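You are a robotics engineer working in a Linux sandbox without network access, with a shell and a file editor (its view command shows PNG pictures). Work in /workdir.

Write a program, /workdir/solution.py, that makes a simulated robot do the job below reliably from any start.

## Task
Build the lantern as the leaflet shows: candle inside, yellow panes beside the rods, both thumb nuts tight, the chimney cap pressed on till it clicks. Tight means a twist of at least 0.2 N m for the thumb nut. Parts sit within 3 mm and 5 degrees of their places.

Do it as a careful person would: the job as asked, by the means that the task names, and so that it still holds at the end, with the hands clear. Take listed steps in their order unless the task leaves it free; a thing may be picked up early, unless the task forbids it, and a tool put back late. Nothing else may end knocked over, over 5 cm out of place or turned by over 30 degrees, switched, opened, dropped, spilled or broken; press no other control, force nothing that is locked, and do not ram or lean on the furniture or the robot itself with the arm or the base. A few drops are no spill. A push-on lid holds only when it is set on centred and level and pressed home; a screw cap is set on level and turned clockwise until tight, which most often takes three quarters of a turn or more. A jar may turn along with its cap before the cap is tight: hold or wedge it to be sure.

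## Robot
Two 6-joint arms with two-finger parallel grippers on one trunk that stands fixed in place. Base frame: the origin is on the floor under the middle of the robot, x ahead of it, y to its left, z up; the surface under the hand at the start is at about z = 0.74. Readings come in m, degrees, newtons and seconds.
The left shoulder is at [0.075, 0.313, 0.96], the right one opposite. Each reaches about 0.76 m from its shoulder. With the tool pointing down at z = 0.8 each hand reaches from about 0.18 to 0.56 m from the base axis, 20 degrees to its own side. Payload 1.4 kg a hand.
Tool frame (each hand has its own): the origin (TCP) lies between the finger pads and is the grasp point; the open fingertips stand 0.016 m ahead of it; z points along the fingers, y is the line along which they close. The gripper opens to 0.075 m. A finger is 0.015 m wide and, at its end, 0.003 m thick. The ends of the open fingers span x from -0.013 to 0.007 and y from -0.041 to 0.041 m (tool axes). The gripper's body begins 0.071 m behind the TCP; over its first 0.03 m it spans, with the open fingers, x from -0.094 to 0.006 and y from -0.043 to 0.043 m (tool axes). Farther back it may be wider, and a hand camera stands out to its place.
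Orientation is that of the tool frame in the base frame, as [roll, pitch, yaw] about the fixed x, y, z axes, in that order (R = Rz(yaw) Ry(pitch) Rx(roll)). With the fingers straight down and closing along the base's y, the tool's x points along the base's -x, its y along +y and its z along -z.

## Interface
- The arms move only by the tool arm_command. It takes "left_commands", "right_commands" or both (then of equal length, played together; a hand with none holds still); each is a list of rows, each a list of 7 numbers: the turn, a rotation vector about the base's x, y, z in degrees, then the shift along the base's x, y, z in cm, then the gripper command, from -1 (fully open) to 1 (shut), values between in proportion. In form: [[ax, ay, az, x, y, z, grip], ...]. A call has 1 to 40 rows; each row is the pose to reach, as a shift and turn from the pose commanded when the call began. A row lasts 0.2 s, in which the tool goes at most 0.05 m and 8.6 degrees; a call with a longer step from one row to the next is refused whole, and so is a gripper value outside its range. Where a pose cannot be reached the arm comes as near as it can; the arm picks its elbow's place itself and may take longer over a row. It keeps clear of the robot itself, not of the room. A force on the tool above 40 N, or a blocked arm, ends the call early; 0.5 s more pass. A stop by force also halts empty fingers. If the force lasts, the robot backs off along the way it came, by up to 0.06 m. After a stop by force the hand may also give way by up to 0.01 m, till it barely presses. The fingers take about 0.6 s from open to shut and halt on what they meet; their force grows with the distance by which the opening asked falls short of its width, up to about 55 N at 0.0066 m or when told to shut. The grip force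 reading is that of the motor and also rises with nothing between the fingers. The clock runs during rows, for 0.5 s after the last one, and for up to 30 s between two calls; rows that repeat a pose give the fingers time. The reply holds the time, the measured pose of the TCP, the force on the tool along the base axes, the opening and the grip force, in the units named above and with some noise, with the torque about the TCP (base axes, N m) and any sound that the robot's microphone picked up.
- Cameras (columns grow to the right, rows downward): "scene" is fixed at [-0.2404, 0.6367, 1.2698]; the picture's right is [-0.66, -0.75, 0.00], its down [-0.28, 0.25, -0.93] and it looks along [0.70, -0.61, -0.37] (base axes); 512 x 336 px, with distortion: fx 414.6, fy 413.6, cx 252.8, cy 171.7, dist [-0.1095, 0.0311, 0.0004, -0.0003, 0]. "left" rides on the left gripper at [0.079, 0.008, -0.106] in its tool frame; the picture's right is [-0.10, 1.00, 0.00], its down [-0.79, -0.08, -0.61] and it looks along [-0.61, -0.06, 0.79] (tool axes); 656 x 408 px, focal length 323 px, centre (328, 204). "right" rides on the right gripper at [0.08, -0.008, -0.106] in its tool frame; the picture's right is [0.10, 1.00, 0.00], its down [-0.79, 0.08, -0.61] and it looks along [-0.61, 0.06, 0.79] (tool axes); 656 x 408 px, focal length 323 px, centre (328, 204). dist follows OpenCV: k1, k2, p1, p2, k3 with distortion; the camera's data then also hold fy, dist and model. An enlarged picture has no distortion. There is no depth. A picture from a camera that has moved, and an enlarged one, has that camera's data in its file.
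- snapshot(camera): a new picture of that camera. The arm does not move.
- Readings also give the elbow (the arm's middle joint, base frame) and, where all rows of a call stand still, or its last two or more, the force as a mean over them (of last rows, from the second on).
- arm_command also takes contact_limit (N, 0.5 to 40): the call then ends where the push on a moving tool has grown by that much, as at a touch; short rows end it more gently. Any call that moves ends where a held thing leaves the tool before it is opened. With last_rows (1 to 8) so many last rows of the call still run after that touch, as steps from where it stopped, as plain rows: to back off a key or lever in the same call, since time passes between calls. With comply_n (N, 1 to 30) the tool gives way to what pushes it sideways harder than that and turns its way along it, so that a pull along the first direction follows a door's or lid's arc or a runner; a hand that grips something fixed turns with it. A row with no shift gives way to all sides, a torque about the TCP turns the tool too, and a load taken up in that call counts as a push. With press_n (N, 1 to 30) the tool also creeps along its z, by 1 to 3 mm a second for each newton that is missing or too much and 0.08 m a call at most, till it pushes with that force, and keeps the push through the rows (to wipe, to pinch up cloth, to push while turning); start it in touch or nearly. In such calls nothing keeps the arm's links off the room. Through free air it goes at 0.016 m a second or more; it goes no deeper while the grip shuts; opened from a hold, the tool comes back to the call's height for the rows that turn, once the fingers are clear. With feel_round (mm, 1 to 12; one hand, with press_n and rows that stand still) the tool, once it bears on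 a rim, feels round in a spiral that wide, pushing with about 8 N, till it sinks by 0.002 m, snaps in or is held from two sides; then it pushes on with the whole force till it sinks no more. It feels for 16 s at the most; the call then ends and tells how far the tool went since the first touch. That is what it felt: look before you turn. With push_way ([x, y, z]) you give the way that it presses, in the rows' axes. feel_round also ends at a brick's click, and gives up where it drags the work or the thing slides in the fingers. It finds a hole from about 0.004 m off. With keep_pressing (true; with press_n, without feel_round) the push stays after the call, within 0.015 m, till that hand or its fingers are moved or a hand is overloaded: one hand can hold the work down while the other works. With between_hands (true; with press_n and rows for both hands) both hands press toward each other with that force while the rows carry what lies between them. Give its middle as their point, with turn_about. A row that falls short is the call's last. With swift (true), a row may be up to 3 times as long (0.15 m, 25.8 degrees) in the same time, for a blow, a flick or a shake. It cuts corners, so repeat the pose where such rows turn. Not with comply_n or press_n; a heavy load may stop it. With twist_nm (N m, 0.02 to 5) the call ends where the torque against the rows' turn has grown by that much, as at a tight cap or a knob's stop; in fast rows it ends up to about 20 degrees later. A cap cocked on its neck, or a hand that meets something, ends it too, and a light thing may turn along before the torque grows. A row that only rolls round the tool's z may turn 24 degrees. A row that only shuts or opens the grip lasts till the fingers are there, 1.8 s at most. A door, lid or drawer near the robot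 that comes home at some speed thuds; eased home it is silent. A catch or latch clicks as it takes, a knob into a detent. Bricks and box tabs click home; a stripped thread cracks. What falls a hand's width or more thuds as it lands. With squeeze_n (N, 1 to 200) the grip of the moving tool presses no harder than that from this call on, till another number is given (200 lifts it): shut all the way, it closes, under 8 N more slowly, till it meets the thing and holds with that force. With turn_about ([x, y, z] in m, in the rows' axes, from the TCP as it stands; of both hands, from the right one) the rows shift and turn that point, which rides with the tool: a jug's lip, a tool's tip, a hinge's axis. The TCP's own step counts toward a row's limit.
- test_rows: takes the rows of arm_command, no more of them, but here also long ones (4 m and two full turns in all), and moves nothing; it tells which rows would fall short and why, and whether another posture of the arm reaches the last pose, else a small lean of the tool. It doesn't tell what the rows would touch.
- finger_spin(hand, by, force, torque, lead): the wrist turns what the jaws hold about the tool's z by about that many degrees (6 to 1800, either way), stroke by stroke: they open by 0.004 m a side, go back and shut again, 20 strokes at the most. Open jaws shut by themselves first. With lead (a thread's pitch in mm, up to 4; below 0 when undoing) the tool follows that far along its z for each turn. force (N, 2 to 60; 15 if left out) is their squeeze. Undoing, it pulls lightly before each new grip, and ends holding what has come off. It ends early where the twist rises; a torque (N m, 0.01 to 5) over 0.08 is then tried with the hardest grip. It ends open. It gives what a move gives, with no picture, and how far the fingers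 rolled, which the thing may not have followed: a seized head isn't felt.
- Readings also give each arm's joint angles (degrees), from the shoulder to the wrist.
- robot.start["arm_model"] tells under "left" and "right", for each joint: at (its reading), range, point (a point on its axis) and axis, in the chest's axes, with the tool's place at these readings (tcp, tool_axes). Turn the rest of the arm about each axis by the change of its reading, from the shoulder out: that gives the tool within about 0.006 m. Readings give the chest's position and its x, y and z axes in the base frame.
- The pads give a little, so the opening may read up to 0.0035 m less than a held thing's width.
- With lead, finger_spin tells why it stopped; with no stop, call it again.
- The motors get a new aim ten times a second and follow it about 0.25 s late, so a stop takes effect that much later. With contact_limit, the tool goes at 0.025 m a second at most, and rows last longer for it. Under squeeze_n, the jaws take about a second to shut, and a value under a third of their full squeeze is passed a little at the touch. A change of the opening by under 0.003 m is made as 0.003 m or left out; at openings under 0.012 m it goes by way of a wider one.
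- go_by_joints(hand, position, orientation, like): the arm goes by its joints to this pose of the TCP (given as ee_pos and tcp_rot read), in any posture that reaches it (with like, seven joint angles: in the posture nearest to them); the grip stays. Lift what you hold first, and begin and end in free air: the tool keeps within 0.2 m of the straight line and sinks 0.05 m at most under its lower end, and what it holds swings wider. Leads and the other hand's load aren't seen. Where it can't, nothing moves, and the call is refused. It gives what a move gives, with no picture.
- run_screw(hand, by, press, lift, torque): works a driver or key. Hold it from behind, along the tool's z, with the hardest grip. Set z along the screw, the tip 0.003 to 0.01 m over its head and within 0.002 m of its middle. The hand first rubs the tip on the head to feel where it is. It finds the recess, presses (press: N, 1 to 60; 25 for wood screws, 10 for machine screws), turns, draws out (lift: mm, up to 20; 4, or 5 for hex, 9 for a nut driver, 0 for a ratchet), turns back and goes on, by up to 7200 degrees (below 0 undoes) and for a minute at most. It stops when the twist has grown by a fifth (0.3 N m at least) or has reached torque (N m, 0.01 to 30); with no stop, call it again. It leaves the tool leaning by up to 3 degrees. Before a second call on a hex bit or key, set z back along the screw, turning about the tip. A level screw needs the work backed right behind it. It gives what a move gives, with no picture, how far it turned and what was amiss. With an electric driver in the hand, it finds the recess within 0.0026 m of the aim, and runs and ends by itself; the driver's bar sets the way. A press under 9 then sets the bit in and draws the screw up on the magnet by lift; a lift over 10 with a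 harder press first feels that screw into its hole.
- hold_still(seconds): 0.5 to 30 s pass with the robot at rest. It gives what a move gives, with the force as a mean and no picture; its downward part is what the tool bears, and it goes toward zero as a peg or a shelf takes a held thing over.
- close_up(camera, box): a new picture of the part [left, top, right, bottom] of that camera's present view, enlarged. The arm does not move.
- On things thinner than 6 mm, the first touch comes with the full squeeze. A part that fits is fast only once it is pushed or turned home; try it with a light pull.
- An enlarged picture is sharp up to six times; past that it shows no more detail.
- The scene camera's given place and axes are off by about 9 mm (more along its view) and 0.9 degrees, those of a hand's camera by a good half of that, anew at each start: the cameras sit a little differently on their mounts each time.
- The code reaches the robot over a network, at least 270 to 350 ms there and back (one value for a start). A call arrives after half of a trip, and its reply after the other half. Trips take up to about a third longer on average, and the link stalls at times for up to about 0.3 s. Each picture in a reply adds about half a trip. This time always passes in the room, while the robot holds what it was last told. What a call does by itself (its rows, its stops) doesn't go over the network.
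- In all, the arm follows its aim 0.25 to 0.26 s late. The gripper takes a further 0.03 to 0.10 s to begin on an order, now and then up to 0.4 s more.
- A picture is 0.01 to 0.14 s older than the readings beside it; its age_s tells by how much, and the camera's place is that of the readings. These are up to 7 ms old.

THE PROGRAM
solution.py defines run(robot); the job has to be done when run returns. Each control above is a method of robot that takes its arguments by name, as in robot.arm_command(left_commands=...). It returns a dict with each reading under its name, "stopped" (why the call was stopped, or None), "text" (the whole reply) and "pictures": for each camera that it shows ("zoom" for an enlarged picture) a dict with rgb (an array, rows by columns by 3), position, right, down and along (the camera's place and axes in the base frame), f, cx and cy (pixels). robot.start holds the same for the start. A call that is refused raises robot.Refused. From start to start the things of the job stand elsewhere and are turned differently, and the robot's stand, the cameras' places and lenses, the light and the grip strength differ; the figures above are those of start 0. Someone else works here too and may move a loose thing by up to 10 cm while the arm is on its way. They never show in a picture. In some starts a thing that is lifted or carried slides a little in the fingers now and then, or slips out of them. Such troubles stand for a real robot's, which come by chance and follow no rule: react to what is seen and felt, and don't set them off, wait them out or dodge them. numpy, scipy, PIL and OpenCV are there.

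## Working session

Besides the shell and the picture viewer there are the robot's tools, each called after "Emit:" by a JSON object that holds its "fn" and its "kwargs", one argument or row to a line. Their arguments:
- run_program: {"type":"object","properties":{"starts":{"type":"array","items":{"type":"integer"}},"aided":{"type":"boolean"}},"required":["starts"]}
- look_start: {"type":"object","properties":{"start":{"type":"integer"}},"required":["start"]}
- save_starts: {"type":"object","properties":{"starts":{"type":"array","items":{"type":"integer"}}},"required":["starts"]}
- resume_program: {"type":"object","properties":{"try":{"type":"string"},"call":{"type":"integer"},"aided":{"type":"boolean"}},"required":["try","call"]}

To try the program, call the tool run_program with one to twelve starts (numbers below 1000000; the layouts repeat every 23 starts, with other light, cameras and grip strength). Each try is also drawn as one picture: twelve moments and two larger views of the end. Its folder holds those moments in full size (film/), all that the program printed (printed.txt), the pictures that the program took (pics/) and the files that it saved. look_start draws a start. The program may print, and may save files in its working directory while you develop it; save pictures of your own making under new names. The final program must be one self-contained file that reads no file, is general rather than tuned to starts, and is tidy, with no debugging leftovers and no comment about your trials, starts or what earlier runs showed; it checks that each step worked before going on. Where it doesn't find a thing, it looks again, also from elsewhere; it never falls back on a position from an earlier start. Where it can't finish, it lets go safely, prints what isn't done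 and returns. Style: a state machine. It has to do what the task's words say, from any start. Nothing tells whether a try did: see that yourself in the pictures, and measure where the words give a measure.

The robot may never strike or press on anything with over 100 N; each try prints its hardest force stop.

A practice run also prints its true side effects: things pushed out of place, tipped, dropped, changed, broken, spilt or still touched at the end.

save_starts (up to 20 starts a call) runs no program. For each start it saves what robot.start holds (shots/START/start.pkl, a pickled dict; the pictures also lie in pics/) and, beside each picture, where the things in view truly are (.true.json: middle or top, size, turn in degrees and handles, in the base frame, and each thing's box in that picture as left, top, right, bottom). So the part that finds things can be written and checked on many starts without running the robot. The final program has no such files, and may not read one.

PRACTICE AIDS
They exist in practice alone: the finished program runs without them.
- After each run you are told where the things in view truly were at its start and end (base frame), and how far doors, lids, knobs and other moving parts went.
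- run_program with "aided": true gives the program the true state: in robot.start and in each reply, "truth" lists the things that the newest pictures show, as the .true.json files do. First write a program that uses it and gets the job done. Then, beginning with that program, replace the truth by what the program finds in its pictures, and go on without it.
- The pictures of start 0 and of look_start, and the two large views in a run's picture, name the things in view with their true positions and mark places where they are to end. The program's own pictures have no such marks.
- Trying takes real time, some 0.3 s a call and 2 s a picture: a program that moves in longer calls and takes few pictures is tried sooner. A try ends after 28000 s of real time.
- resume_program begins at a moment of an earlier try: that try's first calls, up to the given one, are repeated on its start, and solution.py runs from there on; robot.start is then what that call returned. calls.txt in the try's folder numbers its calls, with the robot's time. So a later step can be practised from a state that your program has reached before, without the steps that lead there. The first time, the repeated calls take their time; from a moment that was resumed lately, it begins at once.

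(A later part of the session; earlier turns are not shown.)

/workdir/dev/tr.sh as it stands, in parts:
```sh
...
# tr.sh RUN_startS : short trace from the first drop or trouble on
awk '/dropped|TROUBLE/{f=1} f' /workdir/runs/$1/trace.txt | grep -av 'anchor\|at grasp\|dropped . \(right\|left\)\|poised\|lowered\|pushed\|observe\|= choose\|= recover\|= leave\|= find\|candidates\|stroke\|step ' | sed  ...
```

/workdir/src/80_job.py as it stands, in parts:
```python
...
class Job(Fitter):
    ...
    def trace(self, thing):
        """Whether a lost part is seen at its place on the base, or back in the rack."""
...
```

```bash
cd /workdir && awk '$1>=296 && $1<=335' runs/046_start221/trace.txt | grep -av 'anchor\|= choose\|= recover\|= find\|slide' | sed 's/  \[(.*//; s#/[0-9]*/[0-9]* =====# ==#' | cut -c1-150 | head -24; cat > dev/tries.py <<'E'
import glob,sys,re,collections
tot=collections.defaultdict(list)
for d in sorted(sum((glob.glob(f'/workdir/runs/{p}_*') for p in sys.argv[1:]),[])):
    part=None; out=[]; 
    for l in open(d+'/trace.txt',errors='ignore'):
        if '===== fetch' in l: part=l.split('fetch')[1].strip(); out.append([part,0])
        if ' lowered ' in l and out:
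            z=float(re.findall(r'\[([^\]]*)\]',l)[0].split()[2]); entry={'post':18,'candle':10,'roof':15.7,'nut':12,'cap':9.5}.get(part,106)
            if z>entry-5: out[-1][1]+=1
    for p,n in out: tot[p].append(n)
    print(d.split('/')[-1],' '.join(f'{p[0]}{n}' for p,n in out))
for p,v in tot.items(): print(p,sorted(collections.Counter(v).items()))
E
python3 dev/tries.py 037 038 039 046
```

```text
296 t671 poised [ 1.4339 -0.7023  0.4054]
297 t674 poised [-0.7771  0.8491 -1.4465]
298 t678 poised [-1.026   0.3139 -0.5005]
300 t683 circled [  3.3247  -5.6083 104.4454]
301 t686 circled [  4.7606  -7.0341 104.6458]
302 t689 circled [  4.5239  -1.9187 102.3032]
303 t691 lowered [ 1.4293 -0.669  99.3268] [-0.07, -0.32, -0.23, 0.08, 0.25, -0.03]
305 t691 observe red pane share 0.92 n 217 [[332.8 -29.2 864.2] yaw 76.8 lean 0.7] [ 0.05 -0.03  1.2  -0.16  0.54 -0.01]  
306 t697 pushed [0.0006 1.8872 0.1891] [0.15, -0.71, -0.12, 0.86, 0.04, -0.1]
306 t697 == leave 
311 t702 observe red pane share 0.98 n 115 [[331.5 -28.9 762.6] yaw 76.9 lean 0.1] [ 0.    0.2  -1.42 -0.06  0.   -0.01]  
311 t702 == fetch red pane
313 t709 refresh rack share 0.83 n 620 [[441.5 217.8 739.1] yaw 5.2 lean 0.6] [ 0.11 -1.21 -0.39 -0.21 -0.13 -0.08]
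314 t714 at grasp [-1.13  0.38 -2.97 -0.25 -0.13 -0.01]
316 t716 shut 0.0026 [-0.46  0.17  0.1  -0.15 -0.13 -0.01]
317 t718 == insert 
321 t725 observe red pane share 0.92 n 246 [[234.3  -4.7 883.8] yaw 76.5 lean 0.8] [ 0.86 -1.01  1.66 -0.32 -0.59 -0.26]  
322 t730 poised [-1.1601  0.3582 -2.1148]
323 t733 poised [ 0.2134  0.138  -0.358 ]
324 t735 lowered [ 0.6787 -0.3143 97.3767] [0.12, 0.02, -0.33, 0.23, -0.05, 0.1]
326 t735 observe red pane share 0.93 n 220 [[233.9  -6.8 862.3] yaw 76.8 lean 0.2] [-0.5   0.47  0.89 -0.   -0.09 -0.18]  
327 t741 pushed [-0.3193 -1.4802  1.845 ] [-0.25, -0.41, -1.16, 1.61, 0.12, -0.12]
327 t741 lowered [-0.3193 -1.4802  1.845 ] [-0.25, -0.41, -1.16, 1.61, 0.12, -0.12]
329 t741 observe red pane share 0.90 n 13 [[234.5  -6.3 761.8] yaw 76.7 lean 0.1] [-0.   -0.21 -3.95  0.06  0.   -0.02]  
037_start161 c0 p0 p0 p1 p0 r0 r0 y0 y0 r0 n0 n0 c0
037_start164 c0 p0 p1 p0 p1 r0 r0 y0 y0 r0 n0 n0 c1
037_start169 c0 p1 p1 p0 p0 r0 r1 y0 y0 r0 n0 n0 c0
037_start182 c0 p0 p0 p0 p0 r0 r0 y0 y0 r0 r0 n0 n0 c0
038_start185 c0 p1 p0 p1 p0 r0 r0 y0 y0 r0 n0 n0 c0
038_start186 c1 p0 p0 p0 p2 r1 r0 y0 y1 r0 n0 n0 c0
038_start188 c0 p0 p0 p0 p1 r0 r0 y0 y0 r0 n0 n0 n0 c0
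038_start190 c0 p1 p0 p2 p1 r0 r0 y0 y0 r1 n0 n0 c0
039_start193 c0 p0 p0 p1 p0 r1 r0 y0 y0 r1 n0 n0 c0
039_start194 c0 p0 p0 p2 p0 r0 r0 y0 y0 r0 n0 n0 c0
039_start195 c0 p1 p0 p3 p2 p1 r0 r0 y0 y0 r0 n0 n0 c2
039_start198 c0 p0 p0 p0 p0
039_start200 c0 p1 p0 p0 p1 r0 r0 y0 y0 r0 n0 n0 c0 c0 c0
046_start214 c0 p0 p1 p0 p0 r0 r0 y0 y0 r2 n2 n0 c1
046_start221 c0 c0 p0 p0 p0 p1 r11 r0 y0 y0 r0 n0 n0 c0
046_start225 c0 p0 p0 p0 p0 r0 r0 y0 y0 r0 n0 n0 c0 c0
046_start226 c0 p1 p0 p1 p1 r0 r0 y0 y0 r0 n0 n0 c1
046_start227 c0 p0 p0 p0 p0 r0 r0 y0 y0 r0 n0 n0 c0
046_start229 c0 p0 p0 p0 p0 r0 r0 y0 y0 r2 n0 n0 n0 c0
candle [(0, 19), (1, 1)]
post [(0, 52), (1, 20), (2, 4), (3, 1)]
red pane [(0, 32), (1, 3), (11, 1)]
yellow pane [(0, 35), (1, 1)]
roof [(0, 15), (1, 2), (2, 2)]
nut [(0, 37), (2, 1)]
cap [(0, 17), (1, 3), (2, 1)]
```

```bash
cd /workdir && head -50 dev/p3.py; echo ------; head -40 dev/p2.py
```

```text
from base import *
fs=sorted(glob.glob('/workdir/runs/03[1-5]_start*/dbg/*fingers.pkl'))
pics=[(f.split('/')[3]+f.split('/')[-1][:3],load(f)[1][0]) for f in fs]
for n in range(23):
    st=pickle.load(open(f'/workdir/shots/{n}/start.pkl','rb'))
    for h in ROOTS:
        given=inverse(read_tool(st,h))@read_camera(st['pictures'][h])
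        pics.append((f'shot{n}{h}',Picture(st['pictures'][h],given,0.05*MM)))
shape=hand_shape(0.075)
out=[];t0=time.time()
for nm,picture in pics:
    guesses=[pose(vec(x,0,z)*MM) for x,z in itertools.product((-8,0,8),(-15,-7,0,7,15))]
    found=best_first(search(picture,shape,guesses,40,4,keep_height=False))
    res=[]
    for k,(sc,start) in enumerate(found[:8]):
        fit=fit_edges([picture],shape,np.eye(4),spread(5*MM,0.35),[start],(20,12,6,3))
        res.append(fit)
    b=max(res,key=lambda f:f.share)
    out.append((b.share,origin(b.pose)*1e3))
    if b.share<0.88 or res[0].share<0.8: print(nm,np.round([f.share for f in res],2),fmt(b.pose))
print(time.time()-t0,len(pics)); P_=np.array([p for s,p in out]); print(P_.mean(0),P_.std(0),P_.min(0),P_.max(0),min(s for s,p in out))
------
from base import *
j=load('/workdir/runs/034_start141/ck/491.pkl')
things,shape=j.frame(j.base)
print([ (t.kind.name,fmt(t.local)) for t in things if t.kind.name=='roof'])
ims=[]
for f in ('495_observe_nut','499_observe_nut'):
    label,ps,sh,fit,more,tr=load(f'/workdir/runs/034_start141/dbg/{f}.pkl')
    an=load(f'/workdir/runs/034_start141/dbg/{f[:3]}_anchor.pkl')
    B=an[4][1][0] if isinstance(an[4][1],tuple) else an[4][1].v[0] if hasattr(an[4][1],'v') else j.base.pose
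    for p in ps:
        sc=4
        im=draw(p,[(shape,j.base.pose),(NUT,fit.pose)],sc,flip=False,sp=2)
        u=(p.pixels(origin(fit.pose)-Z*.008)*sc).astype(int)
        ims.append(im[max(0,u[1]-230):u[1]+230,max(0,u[0]-330):u[0]+330][::-1,::-1].copy())
print(fmt(j.base.pose))
show(ims,2)
```

```bash
cd /workdir; ls; ls src dev; wc -l src/*
```

```text
dev
old
pics
r
runs
s
shots
solution.py
src
start0
t
tmp
dev:
aa.py
an1.py
base.py
build.py
c1.py
c2.py
c3.py
c4.py
c5.py
cal1.py
cal2.py
cal3.py
col1.py
e1.py
ed.py
exp1.py
f1.py
f2.py
f3.py
f4.py
f5.py
fitbase.py
fitbase2.py
fitbase3.py
fitcap.py
fitfinger.py
fitparts.py
fitroof.py
kin.py
kin0.py
lay.py
lib0.py
main.py
mont.py
p1.py
p2.py
p3.py
plot.py
q1.py
q2.py
reach1.py
selfc.py
t1.py
t2.py
t3.py
t4.py
t5.py
t6.py
t7.py
t8.py
tail.py
tr.sh
tries.py
v.py
x1.py
x2.py
x3.py
x4.py
x5.py
x6.py
x_.py
zooms.py

src:
00_head.py
10_geometry.py
20_kinematics.py
30_shapes.py
35_parts.py
40_vision.py
50_calibration.py
55_arm.py
60_workplace.py
65_finding.py
70_handling.py
75_fitting.py
80_job.py
    17 src/00_head.py
   127 src/10_geometry.py
    75 src/20_kinematics.py
   150 src/30_shapes.py
   109 src/35_parts.py
   336 src/40_vision.py
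   139 src/50_calibration.py
   153 src/55_arm.py
   229 src/60_workplace.py
   314 src/65_finding.py
   217 src/70_handling.py
   316 src/75_fitting.py
   241 src/80_job.py
  2423 total
```

```bash
cd /workdir; cat src/70_handling.py
```

```text
# ---------------------------------------------------------------- handling things

LIFT = 35 * MM
TILTS = (0, 10, -10, 20, -20, 30, -30, 45, -45, 60, -60, 75, -75, 90, -90, 120, -120, 135, -135)

# grip: the tool's pose in the thing's frame; end: the pose that the thing is taken to.
Plan = namedtuple("Plan", "arm grip end")


def grips(kind, tilts, lowers=(0,)):
    """The ways to hold a thing, at its usual point or so much lower, best first: a cost, and the
    grips that its symmetry makes alike."""
    period, found = kind.spin or kind.sides, []
    sides = range(0, 360 if any(kind.hold[:2]) else period, kind.sides)
    for tilt, shallower, side, lower in itertools.product(tilts, range(0, 16 - kind.depth, 4)[:3], sides, lowers):
        R = tool_axes(side, tilt)
        G = pose((kind.hold - R[:, 2] * (kind.depth + shallower) - Z * lower) * MM, R)
        alike = [pose(R=turn(Z * spin)) @ G for spin in range(0, 360, period)]
        found.append(((tilt / 25) ** 2 + shallower, alike))
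    return sorted(found, key=lambda entry: entry[0])


def wide_for(kind):
    """The opening with which the fingers go round a thing."""
    return min(Arm.OPEN, (kind.width + 22) * MM)


def narrow_for(kind):
    """The opening with which the fingers leave a thing."""
    return (kind.width + 12) * MM


def backed(T, kind):
    """The tool's pose T, drawn back till the fingers are clear of a thing."""
    top = kind.shape.corners[:, 2].max() - kind.hold[2] * MM
    return T @ pose(-Z * max(45 * MM, top + 28 * MM))


class Handler(Finder):
    """Takes hold of things, carries them and slides them over the table."""

    def strain(self, arm, kind, T, opening, obstacles, lift=0.0):
        """How awkward it is to hold something with the tool at T and to lift it from there;
        infinite if the arm or the room does not allow it."""
        poses, room, gap, other = [T, backed(T, kind), rise(T, lift)], math.inf, 12 * MM, self.other(arm)
        for P in poses:
            room = min(room, arm.room(P))
            if room < 3:
                return math.inf
        if self.elbow_room(arm, arm.joints(T), other.joints(PARKED[other.hand])) < 0:
            return math.inf
        for P in poses:
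            gap = self.gap([(hand_shape(opening, True), np.eye(4))], P, obstacles, gap)
            if gap < 1.1 * MM:
                return math.inf
        return 16 / room + 10 * MM / gap + (arm.joints(T)[5] / 90) ** 2

    def plan(self, thing, targets, arms, tilts=TILTS, lift=LIFT, lowers=(0,)):
        """The best way to take a thing in one grip to the first target that allows it, or None.
        After setbacks the choice varies."""
        kind, here, best, least = thing.kind, self.obstacles(), None, math.inf
        ways = list(itertools.product(grips(kind, tilts, lowers), arms))

        @lru_cache(maxsize=None)
        def taking(way):
            (_, alike), arm = ways[way]
            return [self.strain(arm, kind, thing.pose @ G, wide_for(kind), here, LIFT)
                    + self.chance.random() * min(self.setbacks, 2) for G in alike]

        for target in targets:
            there = [*self.obstacles(thing), Blocker(thing.shape, target, 0)]
            for way, ((cost, alike), arm) in enumerate(ways):
                if cost + 2 < least and cost + min(taking(way)) < least:
                    first = taking(way)
                    last = [self.strain(arm, kind, target @ G, narrow_for(kind), there, lift) for G in alike]
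                    if cost + min(first) + min(last) < least:
                        grip, least = alike[np.argmin(first)], cost + min(first) + min(last)
                        best = Plan(arm, grip, target @ alike[np.argmin(last)] @ inverse(grip))
            if best:
                break
        return best

    def sweeps(self, thing, way):
        """The things that one would brush by sliding a thing through these poses."""
        return [other for other in self.things if other not in self.group(thing) and any(
            gap_between(thing.shape, T, other.shape, other.pose, 15 * MM) < 15 * MM for T in way)]

    def plan_slide(self, thing, way, arms):
        """The best plans, one for each arm, to slide a thing through the poses; None if there are none."""
        kind, group, choices = thing.kind, self.group(thing), []
        stages = [(T, [*self.obstacles(*group), *(Blocker(part.shape, T @ inverse(thing.pose) @ part.pose, 0)
                                                  for part in group)])
                  for T in (way[0], way[-1], way[len(way) // 2])]
        for arm in arms:
            choices.append([])
            for cost, alike in grips(kind, (0, 10, 20, 30, 40, 50)):
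                G = min(alike, key=lambda G: length(origin(way[-1] @ G) - ROOTS[arm.hand]))
                for T, obstacles in stages:
                    if cost < math.inf:
                        cost += self.strain(arm, kind, T @ G, wide_for(kind), obstacles) / 2
                if cost < math.inf:
                    choices[-1].append((cost, Plan(arm, G, way[-1])))
        hand = hand_shape(wide_for(kind), True)
        for team in sorted(itertools.product(*choices), key=lambda team: sum(cost for cost, _ in team)):
            places = [(plan.grip, backed(plan.grip, kind)) for _, plan in team]
            if len(team) == 1 or all(gap_between(hand, A, hand, B, 0.04) > 0.035
                                     for A, B in itertools.product(*places)):
                return [plan for _, plan in team]
        return None

    def refresh(self, arm, thing):
        """Look at a thing, or at what it stands in, and put its pose right; tells if it is there."""
        whole = self.whole(thing)
        things, shape = self.frame(whole)
        picture = self.look(arm, apply(whole.pose, shape.corners), 3)
        if whole is self.base:
            return self.anchor(arm, picture)
        picture.blockers = self.blockers(arm, things)
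        tilt = 2 if whole.shape is ROOF else 0.5
        doubt = self.doubt(arm, whole.pose, vec(3, 3, tilt) * MM, vec(tilt, tilt, 2))
        fit = locate(picture, shape, whole.pose, doubt, enough=0.8)
        note(f"refresh {whole.kind.name}", [picture], shape, fit, step_between(whole.pose, fit.pose))  #DBG
        if fit.share < 0.68 or fit.count < 30:
            return False
        whole.put(fit.pose)
        return True

    def take_hold(self, thing, plans):
        kind = thing.kind
        for arm, grip, _ in plans:
            arm.grip = arm.grip_for(wide_for(kind))
            self.travel(arm, backed(thing.pose @ grip, kind), exact=True, ask_way=arm is plans[0].arm)
            if not self.refresh(arm, thing):
                thing.lost = thing.shape is POST
                self.whole(thing).lost = True
                raise Trouble(f"the {kind.name} is not where it was")
        for arm, grip, _ in plans:
            T, arm.busy_with = thing.pose @ grip, kind
            above = between(backed(T, kind), T, 0.2)
            miss = arm.settle([*arm.line(above, 10 * MM), *arm.line(T, 10 * MM, above)], Arm.GENTLY)
            say("at grasp", step_between(T, arm.pose))  #DBG
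            if miss > 6 * MM:
                self.whole(thing).lost = True
                raise Trouble(f"the fingers met something on their way to the {kind.name}")
            arm.shut(kind.squeeze)
            say("shut", arm.opening, step_between(T, arm.pose))  #DBG
        if not all(plan.arm.grips(kind) for plan in plans):
            thing.lost = self.whole(thing).lost = True
            raise Trouble(f"the fingers missed the {kind.name}")

    def let_go(self, kind, *arms):
        """Take the strain off what the fingers hold, open them and draw back."""
        with suppress(Trouble):
            send({arm: [arm.aim(arm.q)] * 2 for arm in arms})
        for arm in arms:
            arm.goal, arm.held = arm.q, None
            arm.set_fingers(narrow_for(kind))
        for arm in arms:
            arm.busy_with = None
            arm.move(backed(arm.aimed, kind), 8 * MM)

    def pick_up(self, thing, plan, lift=LIFT):
        arm = plan.arm
        self.take_hold(thing, [plan])
        thing.put(arm.pose @ centred(thing.kind, inverse(arm.pose) @ thing.pose, inverse(plan.grip)), arm)
        arm.held = thing
        arm.move(rise(arm.aimed, lift), 7 * MM)
        if not arm.grips(thing.kind):
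            raise Trouble(f"the {thing.kind.name} slipped out of the fingers")

    def rake(self, thing):
        """Draw a lying post sideways toward an arm with its open fingers, if there is room."""
        arm, across = self.nearest_arm(thing.centre), unit(np.cross(Z, thing.pose[:3, 2]))
        across *= math.copysign(1, across @ (ROOTS[arm.hand] - thing.centre))
        start = pose(level(thing.centre - 21 * MM * across) + Z * (TABLE + 21 * MM), tool_axes(heading(-across), 35))
        others = self.obstacles(thing)
        pull = max((turn(Z * slant) @ across * 70 * MM for slant in (0, 20, -20, 40, -40)), key=lambda pull: min(
            gap_between(POST, shifted(thing.pose, pull), other.shape, other.pose, 10 * MM) for other in others))
        end = shifted(start, pull)
        if all(self.strain(arm, thing.kind, T, Arm.OPEN, others, LIFT) < math.inf for T in (start, end)):
            arm.grip = arm.grip_for(Arm.OPEN)
            self.travel(arm, rise(start, LIFT), exact=True)
            arm.settle(arm.line(start, 8 * MM), Arm.GENTLY)
            arm.move(end, 6 * MM)
            arm.move(shifted(end, 2 * LIFT * Z - 0.4 * pull), 10 * MM)

    def slide(self, thing, way, plans):
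        """Slide a thing through the poses, pulling as hard as its friction turns out to need."""
        self.take_hold(thing, plans)
        arms, force = [plan.arm for plan in plans], thing.kind.weight / len(plans)
        grips_now = [inverse(thing.pose) @ arm.pose for arm in arms]
        for T in [*way[1:], *[way[-1]] * 4]:
            ends = [T @ grip for grip in grips_now]
            pulls = [level(origin(end) - origin(arm.pose)) for arm, end in zip(arms, ends)]
            if max(map(length, pulls)) < 5 * MM:
                continue
            low = Z * (0.5 * thing.kind.hold[2] * MM)
            send({arm: [arm.aim(arm.joints(between(arm.pose, end, share)), unit(pull) * force - Z, -low @ end[:3, :3])
                        for share in (0.25, 0.5, 0.75, 1, 1)] for arm, end, pull in zip(arms, ends, pulls)})
            lag = np.mean([(origin(end) - origin(arm.pose)) @ unit(pull) for arm, end, pull in zip(arms, ends, pulls)])
            force = float(np.clip(force + 90 * lag, 0, 12))
            say("slide", T, force, *(step_between(end, arm.pose) for arm, end in zip(arms, ends)), [a.opening for a in arms])  #DBG
        miss = np.mean([origin(arm.pose) - origin(end) for arm, end in zip(arms, ends)], axis=0)
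        if thing is self.base:
            self.calibration.place_base(shifted(way[-1], level(miss)), 4 * MM, 3)
        else:
            thing.put(shifted(way[-1], level(miss)))
        self.let_go(thing.kind, *arms)
        if not self.refresh(arms[0], thing):
            thing.lost = True
            raise Trouble(f"the {thing.kind.name} did not come along")


def centred(kind, found, planned):
    """Where a thing comes to lie in the tool's frame as the fingers shut on it."""
    point = apply(found, vec(*kind.hold) * MM) * (1, 0, 1)
    return pose(point - planned[:3, :3] @ kind.hold * MM, planned[:3, :3])
```

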